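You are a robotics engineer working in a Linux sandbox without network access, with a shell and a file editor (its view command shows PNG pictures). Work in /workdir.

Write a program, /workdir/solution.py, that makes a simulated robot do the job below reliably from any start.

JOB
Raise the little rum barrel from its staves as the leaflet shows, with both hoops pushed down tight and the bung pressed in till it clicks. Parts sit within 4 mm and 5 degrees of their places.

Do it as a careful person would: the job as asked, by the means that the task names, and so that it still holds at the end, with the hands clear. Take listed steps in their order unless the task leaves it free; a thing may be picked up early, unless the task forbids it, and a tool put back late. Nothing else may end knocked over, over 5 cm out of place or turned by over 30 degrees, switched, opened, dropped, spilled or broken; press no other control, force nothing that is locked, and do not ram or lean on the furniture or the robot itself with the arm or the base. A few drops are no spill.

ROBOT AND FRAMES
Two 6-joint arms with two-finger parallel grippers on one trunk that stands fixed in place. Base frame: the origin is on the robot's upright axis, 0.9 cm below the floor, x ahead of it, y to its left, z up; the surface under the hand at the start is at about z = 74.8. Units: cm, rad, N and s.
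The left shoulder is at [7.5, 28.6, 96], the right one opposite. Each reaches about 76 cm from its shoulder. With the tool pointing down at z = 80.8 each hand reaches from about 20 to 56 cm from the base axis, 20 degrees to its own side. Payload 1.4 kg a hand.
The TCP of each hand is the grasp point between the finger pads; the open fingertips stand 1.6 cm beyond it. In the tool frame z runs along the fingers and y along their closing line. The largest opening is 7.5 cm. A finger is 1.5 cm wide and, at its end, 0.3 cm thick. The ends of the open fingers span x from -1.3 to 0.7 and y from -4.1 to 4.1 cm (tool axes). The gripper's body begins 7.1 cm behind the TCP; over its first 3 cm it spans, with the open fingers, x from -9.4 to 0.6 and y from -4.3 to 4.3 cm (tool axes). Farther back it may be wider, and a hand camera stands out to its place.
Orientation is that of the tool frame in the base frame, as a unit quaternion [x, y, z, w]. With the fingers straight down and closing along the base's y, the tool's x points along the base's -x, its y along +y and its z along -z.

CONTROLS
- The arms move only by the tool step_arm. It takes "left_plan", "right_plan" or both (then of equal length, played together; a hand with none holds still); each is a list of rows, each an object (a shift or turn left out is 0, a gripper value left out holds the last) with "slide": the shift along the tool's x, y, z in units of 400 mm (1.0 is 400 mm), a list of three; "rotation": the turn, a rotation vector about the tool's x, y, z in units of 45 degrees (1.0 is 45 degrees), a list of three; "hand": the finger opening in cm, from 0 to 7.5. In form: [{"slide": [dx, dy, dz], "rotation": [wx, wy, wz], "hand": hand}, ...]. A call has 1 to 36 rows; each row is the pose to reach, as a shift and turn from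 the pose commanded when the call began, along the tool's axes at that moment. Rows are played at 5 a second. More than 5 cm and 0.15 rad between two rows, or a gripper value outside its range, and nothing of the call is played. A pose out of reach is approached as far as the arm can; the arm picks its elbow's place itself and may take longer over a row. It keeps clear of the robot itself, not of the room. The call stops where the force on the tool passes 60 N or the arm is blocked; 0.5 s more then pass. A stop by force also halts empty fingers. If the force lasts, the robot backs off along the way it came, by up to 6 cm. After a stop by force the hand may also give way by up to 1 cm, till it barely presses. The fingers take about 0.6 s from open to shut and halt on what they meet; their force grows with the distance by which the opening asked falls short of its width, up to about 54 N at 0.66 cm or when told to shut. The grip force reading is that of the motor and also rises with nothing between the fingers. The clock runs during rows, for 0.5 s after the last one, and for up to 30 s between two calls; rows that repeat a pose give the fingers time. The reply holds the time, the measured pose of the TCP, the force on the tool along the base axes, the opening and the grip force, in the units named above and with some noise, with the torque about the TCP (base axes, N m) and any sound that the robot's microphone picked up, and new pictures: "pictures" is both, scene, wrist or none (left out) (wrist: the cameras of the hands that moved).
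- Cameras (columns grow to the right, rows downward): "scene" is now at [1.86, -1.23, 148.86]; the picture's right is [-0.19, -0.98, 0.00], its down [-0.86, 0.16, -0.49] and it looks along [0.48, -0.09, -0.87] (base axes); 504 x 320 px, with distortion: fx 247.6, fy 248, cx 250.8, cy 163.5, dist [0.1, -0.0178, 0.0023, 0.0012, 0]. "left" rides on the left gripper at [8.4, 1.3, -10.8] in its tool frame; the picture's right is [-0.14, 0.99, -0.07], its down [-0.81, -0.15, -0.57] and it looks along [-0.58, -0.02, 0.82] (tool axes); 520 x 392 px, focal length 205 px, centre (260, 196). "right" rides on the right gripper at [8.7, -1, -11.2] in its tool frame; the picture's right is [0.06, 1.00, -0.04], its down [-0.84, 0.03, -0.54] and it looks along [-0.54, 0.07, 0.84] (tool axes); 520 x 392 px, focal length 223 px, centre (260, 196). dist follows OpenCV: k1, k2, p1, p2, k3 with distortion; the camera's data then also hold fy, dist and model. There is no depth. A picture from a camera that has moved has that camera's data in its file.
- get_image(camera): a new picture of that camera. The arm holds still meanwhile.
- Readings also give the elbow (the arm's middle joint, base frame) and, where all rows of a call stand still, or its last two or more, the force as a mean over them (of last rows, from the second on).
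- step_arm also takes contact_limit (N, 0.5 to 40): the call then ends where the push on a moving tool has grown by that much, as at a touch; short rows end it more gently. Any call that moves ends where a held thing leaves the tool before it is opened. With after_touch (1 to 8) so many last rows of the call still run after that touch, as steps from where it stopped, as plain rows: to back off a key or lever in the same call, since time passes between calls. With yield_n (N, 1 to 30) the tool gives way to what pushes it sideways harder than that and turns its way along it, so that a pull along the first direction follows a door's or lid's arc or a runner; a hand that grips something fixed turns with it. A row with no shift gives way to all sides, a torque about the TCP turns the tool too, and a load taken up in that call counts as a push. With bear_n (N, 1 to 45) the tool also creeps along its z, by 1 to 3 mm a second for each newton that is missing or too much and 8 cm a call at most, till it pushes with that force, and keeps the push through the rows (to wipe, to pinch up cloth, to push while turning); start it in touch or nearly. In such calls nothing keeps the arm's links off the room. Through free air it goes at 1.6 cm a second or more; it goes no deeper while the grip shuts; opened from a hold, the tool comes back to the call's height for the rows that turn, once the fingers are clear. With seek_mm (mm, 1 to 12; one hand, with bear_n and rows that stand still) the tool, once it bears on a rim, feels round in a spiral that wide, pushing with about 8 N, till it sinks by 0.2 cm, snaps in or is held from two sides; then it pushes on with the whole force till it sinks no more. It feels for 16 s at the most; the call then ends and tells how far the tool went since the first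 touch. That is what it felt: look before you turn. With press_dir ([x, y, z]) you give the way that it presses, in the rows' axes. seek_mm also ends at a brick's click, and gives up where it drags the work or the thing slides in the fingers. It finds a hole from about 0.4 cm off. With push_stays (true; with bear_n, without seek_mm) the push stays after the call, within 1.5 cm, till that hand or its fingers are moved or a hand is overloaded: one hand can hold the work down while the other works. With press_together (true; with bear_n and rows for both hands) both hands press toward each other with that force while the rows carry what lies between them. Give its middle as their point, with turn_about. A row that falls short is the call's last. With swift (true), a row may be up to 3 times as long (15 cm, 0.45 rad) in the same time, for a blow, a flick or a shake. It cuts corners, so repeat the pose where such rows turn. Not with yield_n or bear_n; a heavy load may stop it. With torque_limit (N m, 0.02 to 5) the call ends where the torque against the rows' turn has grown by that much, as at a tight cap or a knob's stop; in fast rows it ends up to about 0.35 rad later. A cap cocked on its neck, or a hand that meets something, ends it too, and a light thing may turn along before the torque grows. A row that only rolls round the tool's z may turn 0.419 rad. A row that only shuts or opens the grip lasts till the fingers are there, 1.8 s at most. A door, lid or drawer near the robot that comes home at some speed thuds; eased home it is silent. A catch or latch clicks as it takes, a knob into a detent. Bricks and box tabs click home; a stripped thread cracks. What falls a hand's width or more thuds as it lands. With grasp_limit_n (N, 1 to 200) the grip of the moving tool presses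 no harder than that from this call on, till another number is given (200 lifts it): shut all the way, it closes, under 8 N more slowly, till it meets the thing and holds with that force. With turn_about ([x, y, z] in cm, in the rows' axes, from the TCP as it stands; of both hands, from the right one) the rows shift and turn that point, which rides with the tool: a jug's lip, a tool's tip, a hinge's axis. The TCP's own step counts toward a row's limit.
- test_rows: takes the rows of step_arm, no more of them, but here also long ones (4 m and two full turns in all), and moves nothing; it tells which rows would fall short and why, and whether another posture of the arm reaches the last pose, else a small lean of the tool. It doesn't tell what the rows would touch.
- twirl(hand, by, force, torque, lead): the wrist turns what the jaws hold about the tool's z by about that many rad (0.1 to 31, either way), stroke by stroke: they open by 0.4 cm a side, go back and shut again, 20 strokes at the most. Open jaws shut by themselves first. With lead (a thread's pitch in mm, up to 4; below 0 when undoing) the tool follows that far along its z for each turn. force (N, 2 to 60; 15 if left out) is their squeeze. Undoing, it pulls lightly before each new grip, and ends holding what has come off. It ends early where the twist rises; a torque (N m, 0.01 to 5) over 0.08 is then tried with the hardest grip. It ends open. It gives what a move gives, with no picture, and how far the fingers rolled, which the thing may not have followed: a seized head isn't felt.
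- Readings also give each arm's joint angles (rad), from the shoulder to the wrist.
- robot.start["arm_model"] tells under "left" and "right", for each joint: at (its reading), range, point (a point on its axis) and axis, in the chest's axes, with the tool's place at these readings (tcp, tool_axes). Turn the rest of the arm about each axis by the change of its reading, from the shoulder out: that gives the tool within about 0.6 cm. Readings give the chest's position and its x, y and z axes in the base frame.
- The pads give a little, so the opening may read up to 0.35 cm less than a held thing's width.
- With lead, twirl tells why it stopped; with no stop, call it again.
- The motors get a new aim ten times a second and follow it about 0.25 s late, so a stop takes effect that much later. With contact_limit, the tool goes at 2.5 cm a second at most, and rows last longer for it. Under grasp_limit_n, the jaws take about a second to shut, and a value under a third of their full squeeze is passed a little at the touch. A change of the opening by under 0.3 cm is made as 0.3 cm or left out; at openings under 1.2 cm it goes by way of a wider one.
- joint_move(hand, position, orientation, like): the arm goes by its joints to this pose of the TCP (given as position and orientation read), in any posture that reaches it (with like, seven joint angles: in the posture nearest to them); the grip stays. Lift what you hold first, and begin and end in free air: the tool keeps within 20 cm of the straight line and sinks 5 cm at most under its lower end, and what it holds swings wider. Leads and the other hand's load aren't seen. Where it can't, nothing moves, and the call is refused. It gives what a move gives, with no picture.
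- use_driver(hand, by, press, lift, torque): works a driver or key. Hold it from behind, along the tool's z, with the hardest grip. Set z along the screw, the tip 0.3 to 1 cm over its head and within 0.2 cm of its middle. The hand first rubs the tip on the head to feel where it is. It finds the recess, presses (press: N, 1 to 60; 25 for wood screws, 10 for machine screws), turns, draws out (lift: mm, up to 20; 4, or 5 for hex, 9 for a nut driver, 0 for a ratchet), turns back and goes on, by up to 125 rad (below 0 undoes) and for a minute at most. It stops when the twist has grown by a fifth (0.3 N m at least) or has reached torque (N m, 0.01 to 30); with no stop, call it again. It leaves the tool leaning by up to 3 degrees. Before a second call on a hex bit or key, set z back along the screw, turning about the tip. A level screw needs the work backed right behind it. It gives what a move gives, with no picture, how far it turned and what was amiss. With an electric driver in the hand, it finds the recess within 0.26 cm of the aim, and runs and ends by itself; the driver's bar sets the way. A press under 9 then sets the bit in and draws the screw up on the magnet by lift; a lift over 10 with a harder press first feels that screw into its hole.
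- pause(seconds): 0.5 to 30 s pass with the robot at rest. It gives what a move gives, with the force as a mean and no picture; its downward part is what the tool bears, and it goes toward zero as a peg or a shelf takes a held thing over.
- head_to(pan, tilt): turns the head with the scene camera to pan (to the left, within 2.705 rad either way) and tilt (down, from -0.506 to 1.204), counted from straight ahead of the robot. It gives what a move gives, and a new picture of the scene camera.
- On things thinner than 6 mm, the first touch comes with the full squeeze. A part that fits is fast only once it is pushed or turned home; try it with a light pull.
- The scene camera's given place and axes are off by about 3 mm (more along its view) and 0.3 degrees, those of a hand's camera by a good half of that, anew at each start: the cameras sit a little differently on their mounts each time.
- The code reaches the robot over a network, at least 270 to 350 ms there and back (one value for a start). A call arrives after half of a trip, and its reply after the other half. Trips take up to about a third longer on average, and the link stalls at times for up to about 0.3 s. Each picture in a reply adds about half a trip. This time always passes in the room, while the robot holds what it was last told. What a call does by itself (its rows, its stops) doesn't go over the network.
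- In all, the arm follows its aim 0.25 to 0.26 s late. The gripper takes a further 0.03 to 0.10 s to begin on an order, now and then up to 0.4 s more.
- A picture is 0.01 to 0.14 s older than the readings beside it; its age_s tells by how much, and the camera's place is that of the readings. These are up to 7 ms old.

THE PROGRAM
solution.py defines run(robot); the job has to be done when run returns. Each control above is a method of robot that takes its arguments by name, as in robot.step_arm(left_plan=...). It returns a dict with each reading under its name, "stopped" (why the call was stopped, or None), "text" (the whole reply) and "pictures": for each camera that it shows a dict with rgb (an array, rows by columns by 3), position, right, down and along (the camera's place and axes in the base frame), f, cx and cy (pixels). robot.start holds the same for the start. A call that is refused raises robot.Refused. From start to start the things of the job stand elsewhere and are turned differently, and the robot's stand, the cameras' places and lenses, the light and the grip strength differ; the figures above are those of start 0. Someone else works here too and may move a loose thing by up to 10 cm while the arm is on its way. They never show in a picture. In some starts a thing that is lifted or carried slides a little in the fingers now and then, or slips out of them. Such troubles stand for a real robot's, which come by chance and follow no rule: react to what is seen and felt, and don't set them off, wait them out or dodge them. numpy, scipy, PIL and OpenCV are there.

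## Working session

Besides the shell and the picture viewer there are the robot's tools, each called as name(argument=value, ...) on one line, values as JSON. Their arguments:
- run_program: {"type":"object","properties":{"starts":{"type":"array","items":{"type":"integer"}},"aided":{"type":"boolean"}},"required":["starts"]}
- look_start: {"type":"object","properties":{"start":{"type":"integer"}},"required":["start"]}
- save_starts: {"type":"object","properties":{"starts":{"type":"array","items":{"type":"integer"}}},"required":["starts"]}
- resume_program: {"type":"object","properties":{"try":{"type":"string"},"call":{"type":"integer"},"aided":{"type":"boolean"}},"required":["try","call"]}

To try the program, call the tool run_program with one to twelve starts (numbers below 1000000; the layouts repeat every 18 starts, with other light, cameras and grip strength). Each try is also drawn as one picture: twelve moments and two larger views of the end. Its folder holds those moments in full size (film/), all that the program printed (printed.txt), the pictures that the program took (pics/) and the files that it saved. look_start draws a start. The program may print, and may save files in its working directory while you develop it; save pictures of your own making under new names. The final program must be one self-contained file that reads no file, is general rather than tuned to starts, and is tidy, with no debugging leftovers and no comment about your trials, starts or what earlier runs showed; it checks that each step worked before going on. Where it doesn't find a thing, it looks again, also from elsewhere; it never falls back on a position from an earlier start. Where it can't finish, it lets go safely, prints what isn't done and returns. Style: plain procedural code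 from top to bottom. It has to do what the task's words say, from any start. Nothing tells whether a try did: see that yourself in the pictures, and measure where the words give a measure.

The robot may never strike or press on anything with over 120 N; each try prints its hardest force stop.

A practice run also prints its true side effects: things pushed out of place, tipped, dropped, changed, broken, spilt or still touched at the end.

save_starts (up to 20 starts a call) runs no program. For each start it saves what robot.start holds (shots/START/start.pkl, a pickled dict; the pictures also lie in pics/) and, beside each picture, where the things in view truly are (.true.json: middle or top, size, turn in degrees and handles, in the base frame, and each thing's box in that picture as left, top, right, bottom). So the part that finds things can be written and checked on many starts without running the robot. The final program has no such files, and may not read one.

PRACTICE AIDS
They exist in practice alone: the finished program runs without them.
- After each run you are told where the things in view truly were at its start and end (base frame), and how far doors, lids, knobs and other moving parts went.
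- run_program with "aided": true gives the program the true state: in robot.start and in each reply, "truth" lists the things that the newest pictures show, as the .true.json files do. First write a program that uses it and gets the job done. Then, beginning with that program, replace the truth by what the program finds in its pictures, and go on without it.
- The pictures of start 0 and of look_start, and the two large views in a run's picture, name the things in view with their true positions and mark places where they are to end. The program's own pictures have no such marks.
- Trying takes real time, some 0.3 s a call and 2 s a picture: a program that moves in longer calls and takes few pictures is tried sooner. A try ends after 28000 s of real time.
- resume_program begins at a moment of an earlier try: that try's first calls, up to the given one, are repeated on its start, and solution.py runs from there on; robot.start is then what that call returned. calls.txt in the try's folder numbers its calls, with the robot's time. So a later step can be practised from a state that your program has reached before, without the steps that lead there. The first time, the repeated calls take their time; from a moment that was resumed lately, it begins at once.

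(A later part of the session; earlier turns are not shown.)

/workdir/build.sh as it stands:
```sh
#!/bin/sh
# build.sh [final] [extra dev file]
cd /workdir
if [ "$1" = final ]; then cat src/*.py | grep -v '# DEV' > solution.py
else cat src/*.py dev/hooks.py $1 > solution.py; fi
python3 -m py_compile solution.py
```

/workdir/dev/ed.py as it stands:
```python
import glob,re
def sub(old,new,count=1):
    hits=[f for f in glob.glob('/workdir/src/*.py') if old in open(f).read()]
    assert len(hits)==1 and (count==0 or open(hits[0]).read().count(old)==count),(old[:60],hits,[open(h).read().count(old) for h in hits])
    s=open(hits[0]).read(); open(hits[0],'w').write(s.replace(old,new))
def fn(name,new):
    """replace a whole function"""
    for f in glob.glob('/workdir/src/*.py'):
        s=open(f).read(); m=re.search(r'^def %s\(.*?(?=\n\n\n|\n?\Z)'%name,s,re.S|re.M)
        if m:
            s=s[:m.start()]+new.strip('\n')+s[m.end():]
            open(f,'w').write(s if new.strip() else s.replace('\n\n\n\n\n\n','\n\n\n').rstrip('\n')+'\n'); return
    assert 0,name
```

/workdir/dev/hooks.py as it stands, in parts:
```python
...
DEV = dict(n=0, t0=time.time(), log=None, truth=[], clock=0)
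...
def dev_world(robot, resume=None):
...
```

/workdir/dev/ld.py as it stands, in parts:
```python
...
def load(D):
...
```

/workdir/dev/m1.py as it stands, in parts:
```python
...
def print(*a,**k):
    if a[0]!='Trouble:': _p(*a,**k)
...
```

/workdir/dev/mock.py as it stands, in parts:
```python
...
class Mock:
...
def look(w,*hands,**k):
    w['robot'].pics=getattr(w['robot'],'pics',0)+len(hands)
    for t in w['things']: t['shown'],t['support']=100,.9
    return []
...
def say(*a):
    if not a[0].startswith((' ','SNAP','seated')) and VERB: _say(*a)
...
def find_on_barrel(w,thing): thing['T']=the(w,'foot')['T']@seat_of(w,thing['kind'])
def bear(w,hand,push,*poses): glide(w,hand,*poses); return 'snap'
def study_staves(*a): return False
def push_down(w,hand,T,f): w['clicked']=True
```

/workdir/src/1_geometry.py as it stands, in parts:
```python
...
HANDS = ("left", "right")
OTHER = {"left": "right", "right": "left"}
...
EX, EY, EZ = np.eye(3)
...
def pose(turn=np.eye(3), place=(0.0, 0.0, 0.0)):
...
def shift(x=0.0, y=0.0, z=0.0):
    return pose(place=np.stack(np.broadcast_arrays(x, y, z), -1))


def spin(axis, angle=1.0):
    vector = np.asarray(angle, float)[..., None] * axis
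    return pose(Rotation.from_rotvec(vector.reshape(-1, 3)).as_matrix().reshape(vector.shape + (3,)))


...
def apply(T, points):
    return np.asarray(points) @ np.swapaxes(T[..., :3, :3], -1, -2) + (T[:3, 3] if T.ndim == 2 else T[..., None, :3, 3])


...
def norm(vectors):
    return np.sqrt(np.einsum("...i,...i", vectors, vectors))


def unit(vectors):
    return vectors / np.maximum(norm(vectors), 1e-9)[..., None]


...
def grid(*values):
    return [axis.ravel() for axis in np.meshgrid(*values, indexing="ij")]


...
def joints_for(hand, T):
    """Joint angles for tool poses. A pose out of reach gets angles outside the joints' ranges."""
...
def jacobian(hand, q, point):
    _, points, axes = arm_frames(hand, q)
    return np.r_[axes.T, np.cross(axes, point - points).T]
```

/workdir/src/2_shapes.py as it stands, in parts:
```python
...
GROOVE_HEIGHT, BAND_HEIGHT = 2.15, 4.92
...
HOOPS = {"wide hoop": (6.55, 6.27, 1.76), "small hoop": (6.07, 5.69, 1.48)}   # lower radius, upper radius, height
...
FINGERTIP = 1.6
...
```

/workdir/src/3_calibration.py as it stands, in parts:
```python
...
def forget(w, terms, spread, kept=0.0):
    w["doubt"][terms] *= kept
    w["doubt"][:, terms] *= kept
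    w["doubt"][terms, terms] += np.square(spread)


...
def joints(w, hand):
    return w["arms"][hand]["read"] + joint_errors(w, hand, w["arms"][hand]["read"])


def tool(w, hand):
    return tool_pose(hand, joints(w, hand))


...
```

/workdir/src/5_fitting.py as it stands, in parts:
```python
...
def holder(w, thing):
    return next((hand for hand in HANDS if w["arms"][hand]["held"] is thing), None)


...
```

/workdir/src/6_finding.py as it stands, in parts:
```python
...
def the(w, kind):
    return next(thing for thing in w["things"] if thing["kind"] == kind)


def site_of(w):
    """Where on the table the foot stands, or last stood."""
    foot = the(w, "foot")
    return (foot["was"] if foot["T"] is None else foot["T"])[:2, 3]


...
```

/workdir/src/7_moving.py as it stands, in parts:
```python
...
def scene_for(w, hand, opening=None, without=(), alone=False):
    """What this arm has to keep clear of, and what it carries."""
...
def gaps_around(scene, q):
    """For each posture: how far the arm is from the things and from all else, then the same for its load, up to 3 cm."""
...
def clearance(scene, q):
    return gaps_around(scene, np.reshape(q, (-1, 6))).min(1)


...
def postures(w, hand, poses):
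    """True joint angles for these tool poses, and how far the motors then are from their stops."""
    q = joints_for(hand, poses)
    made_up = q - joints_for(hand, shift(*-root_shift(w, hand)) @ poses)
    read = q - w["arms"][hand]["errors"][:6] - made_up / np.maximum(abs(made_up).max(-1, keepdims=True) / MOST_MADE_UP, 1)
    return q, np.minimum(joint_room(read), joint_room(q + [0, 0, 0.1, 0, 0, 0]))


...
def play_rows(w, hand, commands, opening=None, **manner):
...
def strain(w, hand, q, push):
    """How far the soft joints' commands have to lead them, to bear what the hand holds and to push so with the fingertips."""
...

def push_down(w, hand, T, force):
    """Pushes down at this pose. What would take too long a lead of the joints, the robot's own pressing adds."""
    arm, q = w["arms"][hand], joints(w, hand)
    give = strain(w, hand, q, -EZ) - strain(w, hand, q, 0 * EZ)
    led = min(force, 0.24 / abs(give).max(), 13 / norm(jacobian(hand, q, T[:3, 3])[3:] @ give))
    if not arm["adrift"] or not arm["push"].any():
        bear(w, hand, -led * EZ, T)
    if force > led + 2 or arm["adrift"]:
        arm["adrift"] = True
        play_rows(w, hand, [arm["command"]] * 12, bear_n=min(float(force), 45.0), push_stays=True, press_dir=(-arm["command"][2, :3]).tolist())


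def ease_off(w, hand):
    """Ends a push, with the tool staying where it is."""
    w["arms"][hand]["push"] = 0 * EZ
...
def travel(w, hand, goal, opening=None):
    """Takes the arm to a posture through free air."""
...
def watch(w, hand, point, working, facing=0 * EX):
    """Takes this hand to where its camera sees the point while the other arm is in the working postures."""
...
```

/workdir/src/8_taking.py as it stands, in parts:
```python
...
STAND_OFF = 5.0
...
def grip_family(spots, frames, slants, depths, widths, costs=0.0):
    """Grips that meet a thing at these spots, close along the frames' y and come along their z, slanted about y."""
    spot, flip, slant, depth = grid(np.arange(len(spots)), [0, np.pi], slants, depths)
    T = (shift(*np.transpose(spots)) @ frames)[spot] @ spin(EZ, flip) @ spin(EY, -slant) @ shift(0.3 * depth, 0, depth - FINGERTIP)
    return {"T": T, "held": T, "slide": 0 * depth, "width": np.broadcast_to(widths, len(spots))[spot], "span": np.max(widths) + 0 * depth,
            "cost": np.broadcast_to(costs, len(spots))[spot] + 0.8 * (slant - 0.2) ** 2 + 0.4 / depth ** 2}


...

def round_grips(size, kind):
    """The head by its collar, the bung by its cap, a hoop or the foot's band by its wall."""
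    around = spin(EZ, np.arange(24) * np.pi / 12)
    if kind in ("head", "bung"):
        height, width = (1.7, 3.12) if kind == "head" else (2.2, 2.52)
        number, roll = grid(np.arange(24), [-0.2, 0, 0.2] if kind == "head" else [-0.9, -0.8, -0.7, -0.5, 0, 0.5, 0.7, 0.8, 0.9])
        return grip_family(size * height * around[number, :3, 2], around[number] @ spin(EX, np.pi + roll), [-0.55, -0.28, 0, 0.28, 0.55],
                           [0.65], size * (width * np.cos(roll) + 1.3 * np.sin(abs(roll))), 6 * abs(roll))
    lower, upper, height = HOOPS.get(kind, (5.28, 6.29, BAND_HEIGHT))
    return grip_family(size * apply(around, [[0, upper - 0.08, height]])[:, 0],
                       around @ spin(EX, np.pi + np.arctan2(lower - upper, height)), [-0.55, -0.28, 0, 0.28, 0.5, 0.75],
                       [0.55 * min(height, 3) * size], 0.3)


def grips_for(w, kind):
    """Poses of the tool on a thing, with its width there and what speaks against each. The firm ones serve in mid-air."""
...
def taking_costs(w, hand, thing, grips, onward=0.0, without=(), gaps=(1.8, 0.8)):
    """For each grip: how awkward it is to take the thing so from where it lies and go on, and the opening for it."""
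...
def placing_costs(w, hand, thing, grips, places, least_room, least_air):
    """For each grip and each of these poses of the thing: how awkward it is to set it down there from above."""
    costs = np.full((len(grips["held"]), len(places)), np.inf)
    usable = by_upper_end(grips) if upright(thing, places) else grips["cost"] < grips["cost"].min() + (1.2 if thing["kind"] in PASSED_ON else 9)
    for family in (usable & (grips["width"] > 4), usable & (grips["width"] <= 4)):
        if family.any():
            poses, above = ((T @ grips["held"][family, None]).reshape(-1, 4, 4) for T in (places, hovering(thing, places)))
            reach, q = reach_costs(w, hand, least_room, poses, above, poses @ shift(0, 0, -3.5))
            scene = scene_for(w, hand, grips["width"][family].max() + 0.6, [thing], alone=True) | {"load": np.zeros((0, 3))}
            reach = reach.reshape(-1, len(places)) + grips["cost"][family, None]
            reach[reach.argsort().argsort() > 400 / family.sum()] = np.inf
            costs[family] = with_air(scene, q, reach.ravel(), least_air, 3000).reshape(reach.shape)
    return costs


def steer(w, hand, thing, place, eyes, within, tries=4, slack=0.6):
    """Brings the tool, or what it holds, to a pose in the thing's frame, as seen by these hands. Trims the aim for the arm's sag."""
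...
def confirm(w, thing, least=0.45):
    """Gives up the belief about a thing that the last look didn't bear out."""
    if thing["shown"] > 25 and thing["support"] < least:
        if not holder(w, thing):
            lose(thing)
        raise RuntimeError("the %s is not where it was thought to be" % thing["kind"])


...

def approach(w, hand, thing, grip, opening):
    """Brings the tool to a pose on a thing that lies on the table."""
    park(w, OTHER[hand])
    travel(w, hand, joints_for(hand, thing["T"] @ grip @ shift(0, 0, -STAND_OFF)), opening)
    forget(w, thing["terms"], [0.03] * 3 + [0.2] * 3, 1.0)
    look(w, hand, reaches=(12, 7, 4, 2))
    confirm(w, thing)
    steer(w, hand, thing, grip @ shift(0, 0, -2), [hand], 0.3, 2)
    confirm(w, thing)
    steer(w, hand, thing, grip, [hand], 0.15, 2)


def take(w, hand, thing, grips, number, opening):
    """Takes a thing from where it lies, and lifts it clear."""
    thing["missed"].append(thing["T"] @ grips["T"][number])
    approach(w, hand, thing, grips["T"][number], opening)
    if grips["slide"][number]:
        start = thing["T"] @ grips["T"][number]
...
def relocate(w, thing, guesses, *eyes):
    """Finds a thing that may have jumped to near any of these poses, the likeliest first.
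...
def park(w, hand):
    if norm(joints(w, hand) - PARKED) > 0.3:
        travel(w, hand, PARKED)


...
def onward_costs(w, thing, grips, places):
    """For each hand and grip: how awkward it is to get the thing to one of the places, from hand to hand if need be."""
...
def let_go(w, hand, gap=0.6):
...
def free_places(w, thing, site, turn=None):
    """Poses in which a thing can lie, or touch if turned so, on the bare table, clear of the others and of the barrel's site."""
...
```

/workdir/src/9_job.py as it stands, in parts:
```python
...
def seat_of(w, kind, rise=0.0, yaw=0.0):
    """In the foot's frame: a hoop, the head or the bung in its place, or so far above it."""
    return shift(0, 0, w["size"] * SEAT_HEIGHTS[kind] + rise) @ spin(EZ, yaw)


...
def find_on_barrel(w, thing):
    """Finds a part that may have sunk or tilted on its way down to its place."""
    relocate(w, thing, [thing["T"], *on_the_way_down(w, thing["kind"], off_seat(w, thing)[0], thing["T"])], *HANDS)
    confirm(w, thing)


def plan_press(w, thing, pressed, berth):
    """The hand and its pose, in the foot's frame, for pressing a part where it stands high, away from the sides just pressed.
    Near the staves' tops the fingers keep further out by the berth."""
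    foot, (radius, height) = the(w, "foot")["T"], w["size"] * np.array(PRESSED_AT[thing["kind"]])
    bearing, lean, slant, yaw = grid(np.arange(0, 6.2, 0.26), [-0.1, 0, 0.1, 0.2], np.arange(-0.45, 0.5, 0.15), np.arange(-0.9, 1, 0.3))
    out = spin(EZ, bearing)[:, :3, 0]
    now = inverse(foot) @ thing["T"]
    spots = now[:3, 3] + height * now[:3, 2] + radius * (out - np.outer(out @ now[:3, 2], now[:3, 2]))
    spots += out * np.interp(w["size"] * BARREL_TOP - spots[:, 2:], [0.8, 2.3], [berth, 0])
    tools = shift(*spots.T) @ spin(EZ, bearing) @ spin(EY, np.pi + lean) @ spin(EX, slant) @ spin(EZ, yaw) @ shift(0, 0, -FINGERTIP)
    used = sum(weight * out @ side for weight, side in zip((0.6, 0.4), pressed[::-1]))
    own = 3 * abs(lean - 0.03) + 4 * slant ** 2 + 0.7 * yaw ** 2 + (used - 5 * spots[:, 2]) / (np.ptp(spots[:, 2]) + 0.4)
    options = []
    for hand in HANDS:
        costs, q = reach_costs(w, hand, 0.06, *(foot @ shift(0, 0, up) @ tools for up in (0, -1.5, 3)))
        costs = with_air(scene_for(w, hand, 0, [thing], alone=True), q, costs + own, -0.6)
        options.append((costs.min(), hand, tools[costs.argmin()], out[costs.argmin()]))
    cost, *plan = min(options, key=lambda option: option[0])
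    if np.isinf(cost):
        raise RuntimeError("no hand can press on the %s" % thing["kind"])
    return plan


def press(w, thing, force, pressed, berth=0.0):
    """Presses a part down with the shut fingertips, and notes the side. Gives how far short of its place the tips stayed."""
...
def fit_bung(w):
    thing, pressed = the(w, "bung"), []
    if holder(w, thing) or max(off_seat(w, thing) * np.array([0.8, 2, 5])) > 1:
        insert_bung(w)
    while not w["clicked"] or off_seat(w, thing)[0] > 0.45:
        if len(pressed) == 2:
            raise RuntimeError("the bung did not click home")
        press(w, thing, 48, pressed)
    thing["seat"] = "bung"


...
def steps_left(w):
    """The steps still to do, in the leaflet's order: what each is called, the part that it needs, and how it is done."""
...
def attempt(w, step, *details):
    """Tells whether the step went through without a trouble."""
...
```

View /workdir/pics/m.png

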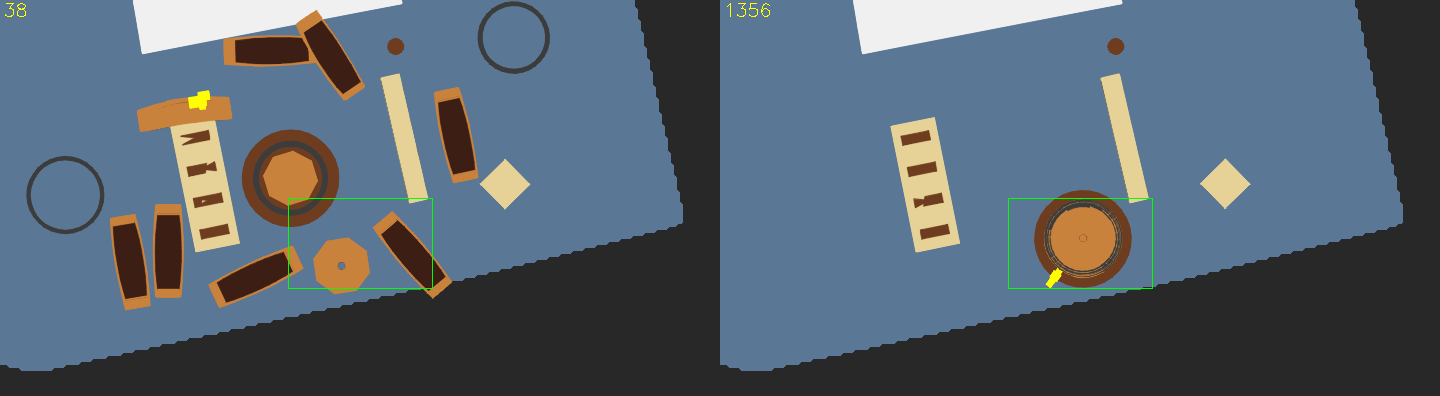

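```bash
cd /workdir && cat > dev/t21.py <<'EOF'
exec(open('/workdir/dev/ld.py').read())
D='/workdir/runs/041_start62'
for k in (38,1356):
    w=pickle.load(open(D+'/snap%d.pkl'%k,'rb')); w['grips']={}; t=the(w,'bung'); size=w['size']
    around=spin(EZ,np.arange(72)*np.pi/36)
    for hand in HANDS:
      for r in (0,0.15,0.3,0.45,0.6):
        number,roll=grid(np.arange(36),[-r,r])
        sl=np.arange(-1.2,1.21,0.06)
        g=grip_family(size*2.25*around[number,:3,2],around[number]@spin(EX,np.pi+roll),sl,[0.5],size*(2.52*np.cos(roll)+1.3*np.sin(abs(roll))),0)
        g['cost']*=0
        c,o=taking_costs(w,hand,t,g); b=c.argmin()
        P=t['T']@g['T']; q,room=postures(w,hand,P); ok=room>0.0
        air=clearance(scene_for(w,hand,3.5,[t],True),q[ok]) if ok.any() else np.array([-9])
        print(k,hand,r,np.isfinite(c).sum(),c.min().round(1),P[b,:3,2],'| reach',ok.sum(),'best air',air.max().round(2),P[ok][air.argmax(),:3,2] if ok.any() else '',room[ok][air.argmax()].round(3) if ok.any() else '')
EOF
python3 dev/t21.py
```

```text
38 left 0 0 inf [ 0.92 -0.17 -0.37] | reach 30 best air -4.16 [ 0.88 -0.24 -0.42] 0.024
38 left 0.15 0 inf [ 0.91 -0.22 -0.36] | reach 35 best air -3.2 [ 0.8  -0.37 -0.47] 0.008
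38 left 0.3 0 inf [ 0.9  -0.27 -0.35] | reach 45 best air -3.09 [ 0.86 -0.22 -0.45] 0.021
38 left 0.45 0 inf [ 0.89 -0.32 -0.33] | reach 60 best air -2.14 [ 0.8  -0.38 -0.47] 0.037
38 left 0.6 0 inf [ 0.88 -0.37 -0.3 ] | reach 86 best air -1.29 [ 0.75 -0.47 -0.47] 0.009
38 right 0 0 inf [ 0.92 -0.17 -0.37] | reach 158 best air -1.07 [ 0.73  0.26 -0.63] 0.057
38 right 0.15 0 inf [ 0.91 -0.22 -0.36] | reach 170 best air -0.91 [ 0.66  0.34 -0.67] 0.001
38 right 0.3 0 inf [ 0.9  -0.27 -0.35] | reach 189 best air -1.0 [ 0.77 -0.01 -0.64] 0.019
38 right 0.45 0 inf [ 0.89 -0.32 -0.33] | reach 237 best air -0.27 [ 0.49  0.44 -0.75] 0.004
38 right 0.6 1 4.3 [ 0.54  0.41 -0.74] | reach 376 best air 0.36 [ 0.52  0.46 -0.72] 0.014
1356 left 0 0 inf [ 0.92 -0.14 -0.36] | reach 32 best air -4.24 [ 0.88 -0.22 -0.41] 0.014
1356 left 0.15 0 inf [ 0.91 -0.2  -0.36] | reach 36 best air -3.28 [ 0.81 -0.35 -0.46] 0.015
1356 left 0.3 0 inf [ 0.91 -0.25 -0.34] | reach 45 best air -3.17 [ 0.87 -0.2  -0.45] 0.017
1356 left 0.45 0 inf [ 0.9  -0.3  -0.32] | reach 60 best air -2.22 [ 0.81 -0.36 -0.47] 0.049
1356 left 0.6 0 inf [ 0.89 -0.35 -0.29] | reach 90 best air -1.37 [ 0.76 -0.45 -0.47] 0.033
1356 right 0 0 inf [ 0.92 -0.14 -0.36] | reach 160 best air -0.95 [ 0.67  0.4  -0.63] 0.043
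1356 right 0.15 0 inf [ 0.91 -0.2  -0.36] | reach 173 best air -1.01 [ 0.66  0.35 -0.66] 0.005
1356 right 0.3 0 inf [ 0.91 -0.25 -0.34] | reach 191 best air -0.91 [ 0.77 -0.06 -0.64] 0.008
1356 right 0.45 0 inf [ 0.9  -0.3  -0.32] | reach 242 best air -0.54 [ 0.74  0.03 -0.68] 0.015
1356 right 0.6 4 2.3 [ 0.55  0.48 -0.69] | reach 377 best air 0.42 [ 0.52  0.47 -0.71] 0.001
```

```bash
cd /workdir && python3 - <<'EOF'
exec(open('/workdir/dev/ed.py').read())
fn('round_grips','''def round_grips(size, kind):
    """The head by its collar, the bung by its cap, a hoop or the foot's band by its wall."""
    if kind in ("head", "bung"):
        width, rolls, most = (3.12, [0.2], 2) if kind == "head" else (2.52, [0.3, 0.6, 0.72], 4)
        bearing, roll = grid(np.arange(24) * np.pi / 24, np.r_[0, rolls, np.negative(rolls)])
        height = 1.7 + 0 * roll if kind == "head" else 2.2 - 0.3 * abs(roll)
        return grip_family(size * np.outer(height, EZ), spin(EZ, bearing) @ spin(EX, np.pi + roll), 0.28 * np.arange(-most, most + 1),
                           [0.65], size * (width * np.cos(roll) + 1.2 * np.sin(abs(roll))), 5 * abs(roll))
    around = spin(EZ, np.arange(24) * np.pi / 12)
    lower, upper, height = HOOPS.get(kind, (5.28, 6.29, BAND_HEIGHT))
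    return grip_family(size * apply(around, [[0, upper - 0.08, height]])[:, 0],
                       around @ spin(EX, np.pi + np.arctan2(lower - upper, height)), [-0.55, -0.28, 0, 0.28, 0.5, 0.75],
                       [0.55 * min(height, 3) * size], 0.3)
''')
fn('approach','''def approach(w, hand, thing, grip, opening):
    """Brings the tool to a pose on a thing at rest. Where its own camera shows little of the thing, the other hand watches."""
    eyes = [hand]
    park(w, OTHER[hand])
    travel(w, hand, joints_for(hand, thing["T"] @ grip @ shift(0, 0, -STAND_OFF)), opening)
    forget(w, thing["terms"], [0.03] * 3 + [0.2] * 3, 1.0)
    look(w, hand, reaches=(12, 7, 4, 2))
    if thing["shown"] < 45:
        eyes = HANDS
        watch(w, OTHER[hand], thing["T"][:3, 3], np.array([joints(w, hand), joints_for(hand, thing["T"] @ grip)]))
        relocate(w, thing, [thing["T"]], *eyes)
    confirm(w, thing)
    steer(w, hand, thing, grip @ shift(0, 0, -2), eyes, 0.3, 2)
    confirm(w, thing)
    steer(w, hand, thing, grip, eyes, 0.15, 2)
    park(w, OTHER[hand])
''')
fn('push_down','''def push_down(w, hand, T, force):
    """Pushes down at this pose. What would take too long a lead of the joints, the robot's own pressing adds,
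    along the way in which the soft arm has to be led for a straight push."""
    arm, q = w["arms"][hand], joints(w, hand)
    give, at_tool = strain(w, hand, q, -EZ) - strain(w, hand, q, 0 * EZ), jacobian(hand, q, T[:3, 3])[3:]
    led = min(force, 0.24 / abs(give).max(), 13 / norm(at_tool @ give))
    if not arm["adrift"] or not arm["push"].any():
        bear(w, hand, -led * EZ, T)
    if force > led + 2 or arm["adrift"]:
        aim, arm["adrift"] = arm["command"], True
        way = unit(np.linalg.solve(at_tool @ np.linalg.inv(jacobian(hand, joints_for(hand, aim), aim[:3, 3]))[:, 3:], at_tool @ give))
        say("  creep", way)  # DEV
        play_rows(w, hand, [aim] * 14, bear_n=float(np.clip(-way[2] * force, 1, 45)), push_stays=True, press_dir=(way @ aim[:3, :3]).tolist())
''')
sub('''    Near the staves' tops the fingers keep further out by the berth."""''','''    Near the staves' tops the fingers keep further out by the berth. The bung gets the tips' corner, with the wrist above it."""''')
sub('''    tools = shift(*spots.T) @ spin(EZ, bearing) @ spin(EY, np.pi + lean) @ spin(EX, slant) @ spin(EZ, yaw) @ shift(0, 0, -FINGERTIP)
''','''    tools = shift(*spots.T) @ spin(EZ, bearing) @ spin(EY, np.pi + lean) @ spin(EX, slant) @ spin(EZ, yaw)
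    if thing["kind"] == "bung":
        tools = shift(*w["dice"].normal(0, 0.1 * len(pressed), 2)) @ tools @ spin(EY, -0.24) @ shift(-0.55)
    tools = tools @ shift(0, 0, -FINGERTIP)
''')
sub('''thing["T"])], *HANDS)
    confirm(w, thing)''','''thing["T"])], *HANDS)
    confirm(w, thing, 0.45 if thing["kind"] in HOOPS else 0.35)''')
sub('''        if len(pressed) == 2:
            raise RuntimeError("the bung did not click home")
        press(w, thing, 48, pressed)''','''        if len(pressed) == 3:
            raise RuntimeError("the bung did not click home")
        press(w, thing, 50, pressed)''')
EOF
cat > dev/r2.py <<'EOF'
RESUME = ('041_start71', 1781)
def run(robot):
    w = dev_world(robot, RESUME)
    try:
        thing = the(w, 'bung'); hand = holder(w, thing)
        place = tool(w, hand)
        for push in (9, 13, 17, 21): push_down(w, hand, place, push)
        let_go(w, hand); find_on_barrel(w, thing)
        attempt(w, fit_bung)
        say('LEFT', [s[0] for s in steps_left(w)])
    except Exception:
        say(traceback.format_exc())
EOF
./build.sh dev/r2.py; grep -n '^1781' runs/041_start71/calls.txt | cut -c1-100; cat > dev/t22.py <<'EOF'
exec(open('/workdir/dev/mock.py').read())
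D='/workdir/runs/041_start62'
for k in (1356,1562):
    w=pickle.load(open(D+'/snap%d.pkl'%k,'rb')); w['grips']={}; w['robot']=Mock(w); t0=time.time()
    print(attempt(w,fit_bung),time.time()-t0)
EOF
python3 dev/t22.py
```

```text
1781:1781 3151.4 s get_image
0 placing [1.24 1.25]
0 placing [1.1  1.11]
0 TROUBLE no hand could take the bung as it lay 7 ['attempt', 'fit_bung', 'insert_bung', 'bring', 'fetch', 'set_down', 'fetch']
Trouble: no hand could take the bung as it lay
False 7.746335744857788
0 placing [1.24 1.25]
0 TROUBLE no hand could take the bung as it lay 5 ['attempt', 'fit_bung', 'insert_bung', 'bring', 'fetch']
Trouble: no hand could take the bung as it lay
False 3.2354555130004883
```

```bash
cd /workdir && cat > dev/t23.py <<'EOF'
exec(open('/workdir/dev/mock.py').read())
D='/workdir/runs/041_start62'
for k in (38,1356):
    w=pickle.load(open(D+'/snap%d.pkl'%k,'rb')); w['grips']={}; w['robot']=Mock(w); t=the(w,'bung'); g=grips_for(w,'bung')
    c,o=taking_costs(w,'right',t,g); ok=np.flatnonzero(np.isfinite(c))
    places=the(w,'foot')['T']@seat_of(w, "bung", 1.0, np.arange(0, 6.2, 0.26))
    on=onward_costs(w,t,g,places)['right']; fp=free_places(w,t,site_of(w)); on2=onward_costs(w,t,g,fp)['right']
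    for n in ok:
        q,room=postures(w,'right',places@g['T'][n]); q2,room2=postures(w,'right',fp@g['T'][n])
        print(k,c[n].round(1),o[n].round(1),on[n].round(1),on2[n].round(1),g['T'][n][2,:3],room.max().round(2),clearance(scene_for(w,'right',3.3,[t],True),q[room.argmax()]),room2.max().round(2),gaps_around(scene_for(w,'right',3.3,[t],True),q2[room2.argmax()][None]))
EOF
python3 dev/t23.py
```

```text
0 placing [1.19 1.55]
0 placing [1.24 1.11]
0 placing [1.24 1.25]
0 placing [1.1  1.11]
1356 8.0 3.5 inf inf [ 0.21  0.66 -0.72] 0.78 [-0.01] 0.81 [[-3.37  0.15  3.    3.  ]]
```

```bash
cd /workdir && python3 - <<'EOF'
exec(open('/workdir/dev/ed.py').read())
sub('''        width, rolls, most = (3.12, [0.2], 2) if kind == "head" else (2.52, [0.3, 0.6, 0.72], 4)
        bearing, roll = grid(np.arange(24) * np.pi / 24, np.r_[0, rolls, np.negative(rolls)])
        height = 1.7 + 0 * roll if kind == "head" else 2.2 - 0.3 * abs(roll)
        return grip_family(size * np.outer(height, EZ), spin(EZ, bearing) @ spin(EX, np.pi + roll), 0.28 * np.arange(-most, most + 1),
                           [0.65], size * (width * np.cos(roll) + 1.2 * np.sin(abs(roll))), 5 * abs(roll))
''','''        width, rolls, slants = (3.12, [0.2], []) if kind == "head" else (2.52, [0.35, 0.62, 0.72], [-1.1, -0.82, 0.42, 0.7, 0.9, 1.1])
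        bearing, roll = grid(np.arange(24) * np.pi / 24, np.r_[0, rolls, np.negative(rolls)])
        height = 1.7 + 0 * roll if kind == "head" else 2.2 - 0.3 * abs(roll)
        return grip_family(size * np.outer(height, EZ), spin(EZ, bearing) @ spin(EX, np.pi + roll), [-0.55, -0.28, 0, 0.28, 0.55] + slants,
                           [0.65], size * (width * np.cos(roll) + 1.2 * np.sin(abs(roll))), 5 * abs(roll))
''')
sub('''> 400 / family.sum()] = np.inf''','''> 400 / family.sum() + 2] = np.inf''')
sub('''least_air, 3000)''','''least_air, 15000)''')
EOF
python3 dev/t23.py; /usr/bin/time -v python3 dev/t22.py 2>&1 | grep -vE '^\s' ;  /usr/bin/time -v python3 dev/t22.py 2>&1 | grep Maxim
```

```text
0 placing [1.19 1.54]
0 placing [1.24 1.11]
0 placing [1.22 1.24]
0 placing [1.1  1.11]
1356 8.0 3.5 5.5 inf [ 0.21  0.66 -0.72] 0.78 [-0.01] 0.81 [[-3.37  0.15  3.    3.  ]]
bash: line 687: /usr/bin/time: No such file or directory
```

```bash
cd /workdir && ls && wc src/*.py && cat build.sh && cat dev/r1.py && cat dev/r2.py && cat dev/ed.py
```

```text
__pycache__
build.sh
dev
pics
runs
shots
solution.py
src
src_bak037
src_bak039
src_bak040
start0
tab.py
   151    749   5441 src/1_geometry.py
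   167   1266   9295 src/2_shapes.py
   215   1586  11943 src/3_calibration.py
    74    427   4071 src/4_vision.py
   181   1264  10211 src/5_fitting.py
   346   2706  20536 src/6_finding.py
   285   1880  15177 src/7_moving.py
   579   4278  32262 src/8_taking.py
   536   3750  27772 src/9_job.py
  2534  17906 136708 total
#!/bin/sh
# build.sh [final] [extra dev file]
cd /workdir
if [ "$1" = final ]; then cat src/*.py | grep -v '# DEV' > solution.py
else cat src/*.py dev/hooks.py $1 > solution.py; fi
python3 -m py_compile solution.py
RESUME = None
MOST_TROUBLES = 7
def run(robot):
    w = dev_world(robot, RESUME)
    try:
        if not RESUME: get_bearings(w)
        build(w)
        say('LEFT', [s[0] for s in steps_left(w)])
        if not steps_left(w):
            for hand in HANDS: attempt(w, withdraw, hand)
        snap(w, 'end')
    except Exception:
        say(traceback.format_exc())
RESUME = ('041_start71', 1781)
def run(robot):
    w = dev_world(robot, RESUME)
    try:
        thing = the(w, 'bung'); hand = holder(w, thing)
        place = tool(w, hand)
        for push in (9, 13, 17, 21): push_down(w, hand, place, push)
        let_go(w, hand); find_on_barrel(w, thing)
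        attempt(w, fit_bung)
        say('LEFT', [s[0] for s in steps_left(w)])
    except Exception:
        say(traceback.format_exc())
import glob,re
def sub(old,new,count=1):
    hits=[f for f in glob.glob('/workdir/src/*.py') if old in open(f).read()]
    assert len(hits)==1 and (count==0 or open(hits[0]).read().count(old)==count),(old[:60],hits,[open(h).read().count(old) for h in hits])
    s=open(hits[0]).read(); open(hits[0],'w').write(s.replace(old,new))
def fn(name,new):
    """replace a whole function"""
    for f in glob.glob('/workdir/src/*.py'):
        s=open(f).read(); m=re.search(r'^def %s\(.*?(?=\n\n\n|\n?\Z)'%name,s,re.S|re.M)
        if m:
            s=s[:m.start()]+new.strip('\n')+s[m.end():]
            open(f,'w').write(s if new.strip() else s.replace('\n\n\n\n\n\n','\n\n\n').rstrip('\n')+'\n'); return
    assert 0,name
```

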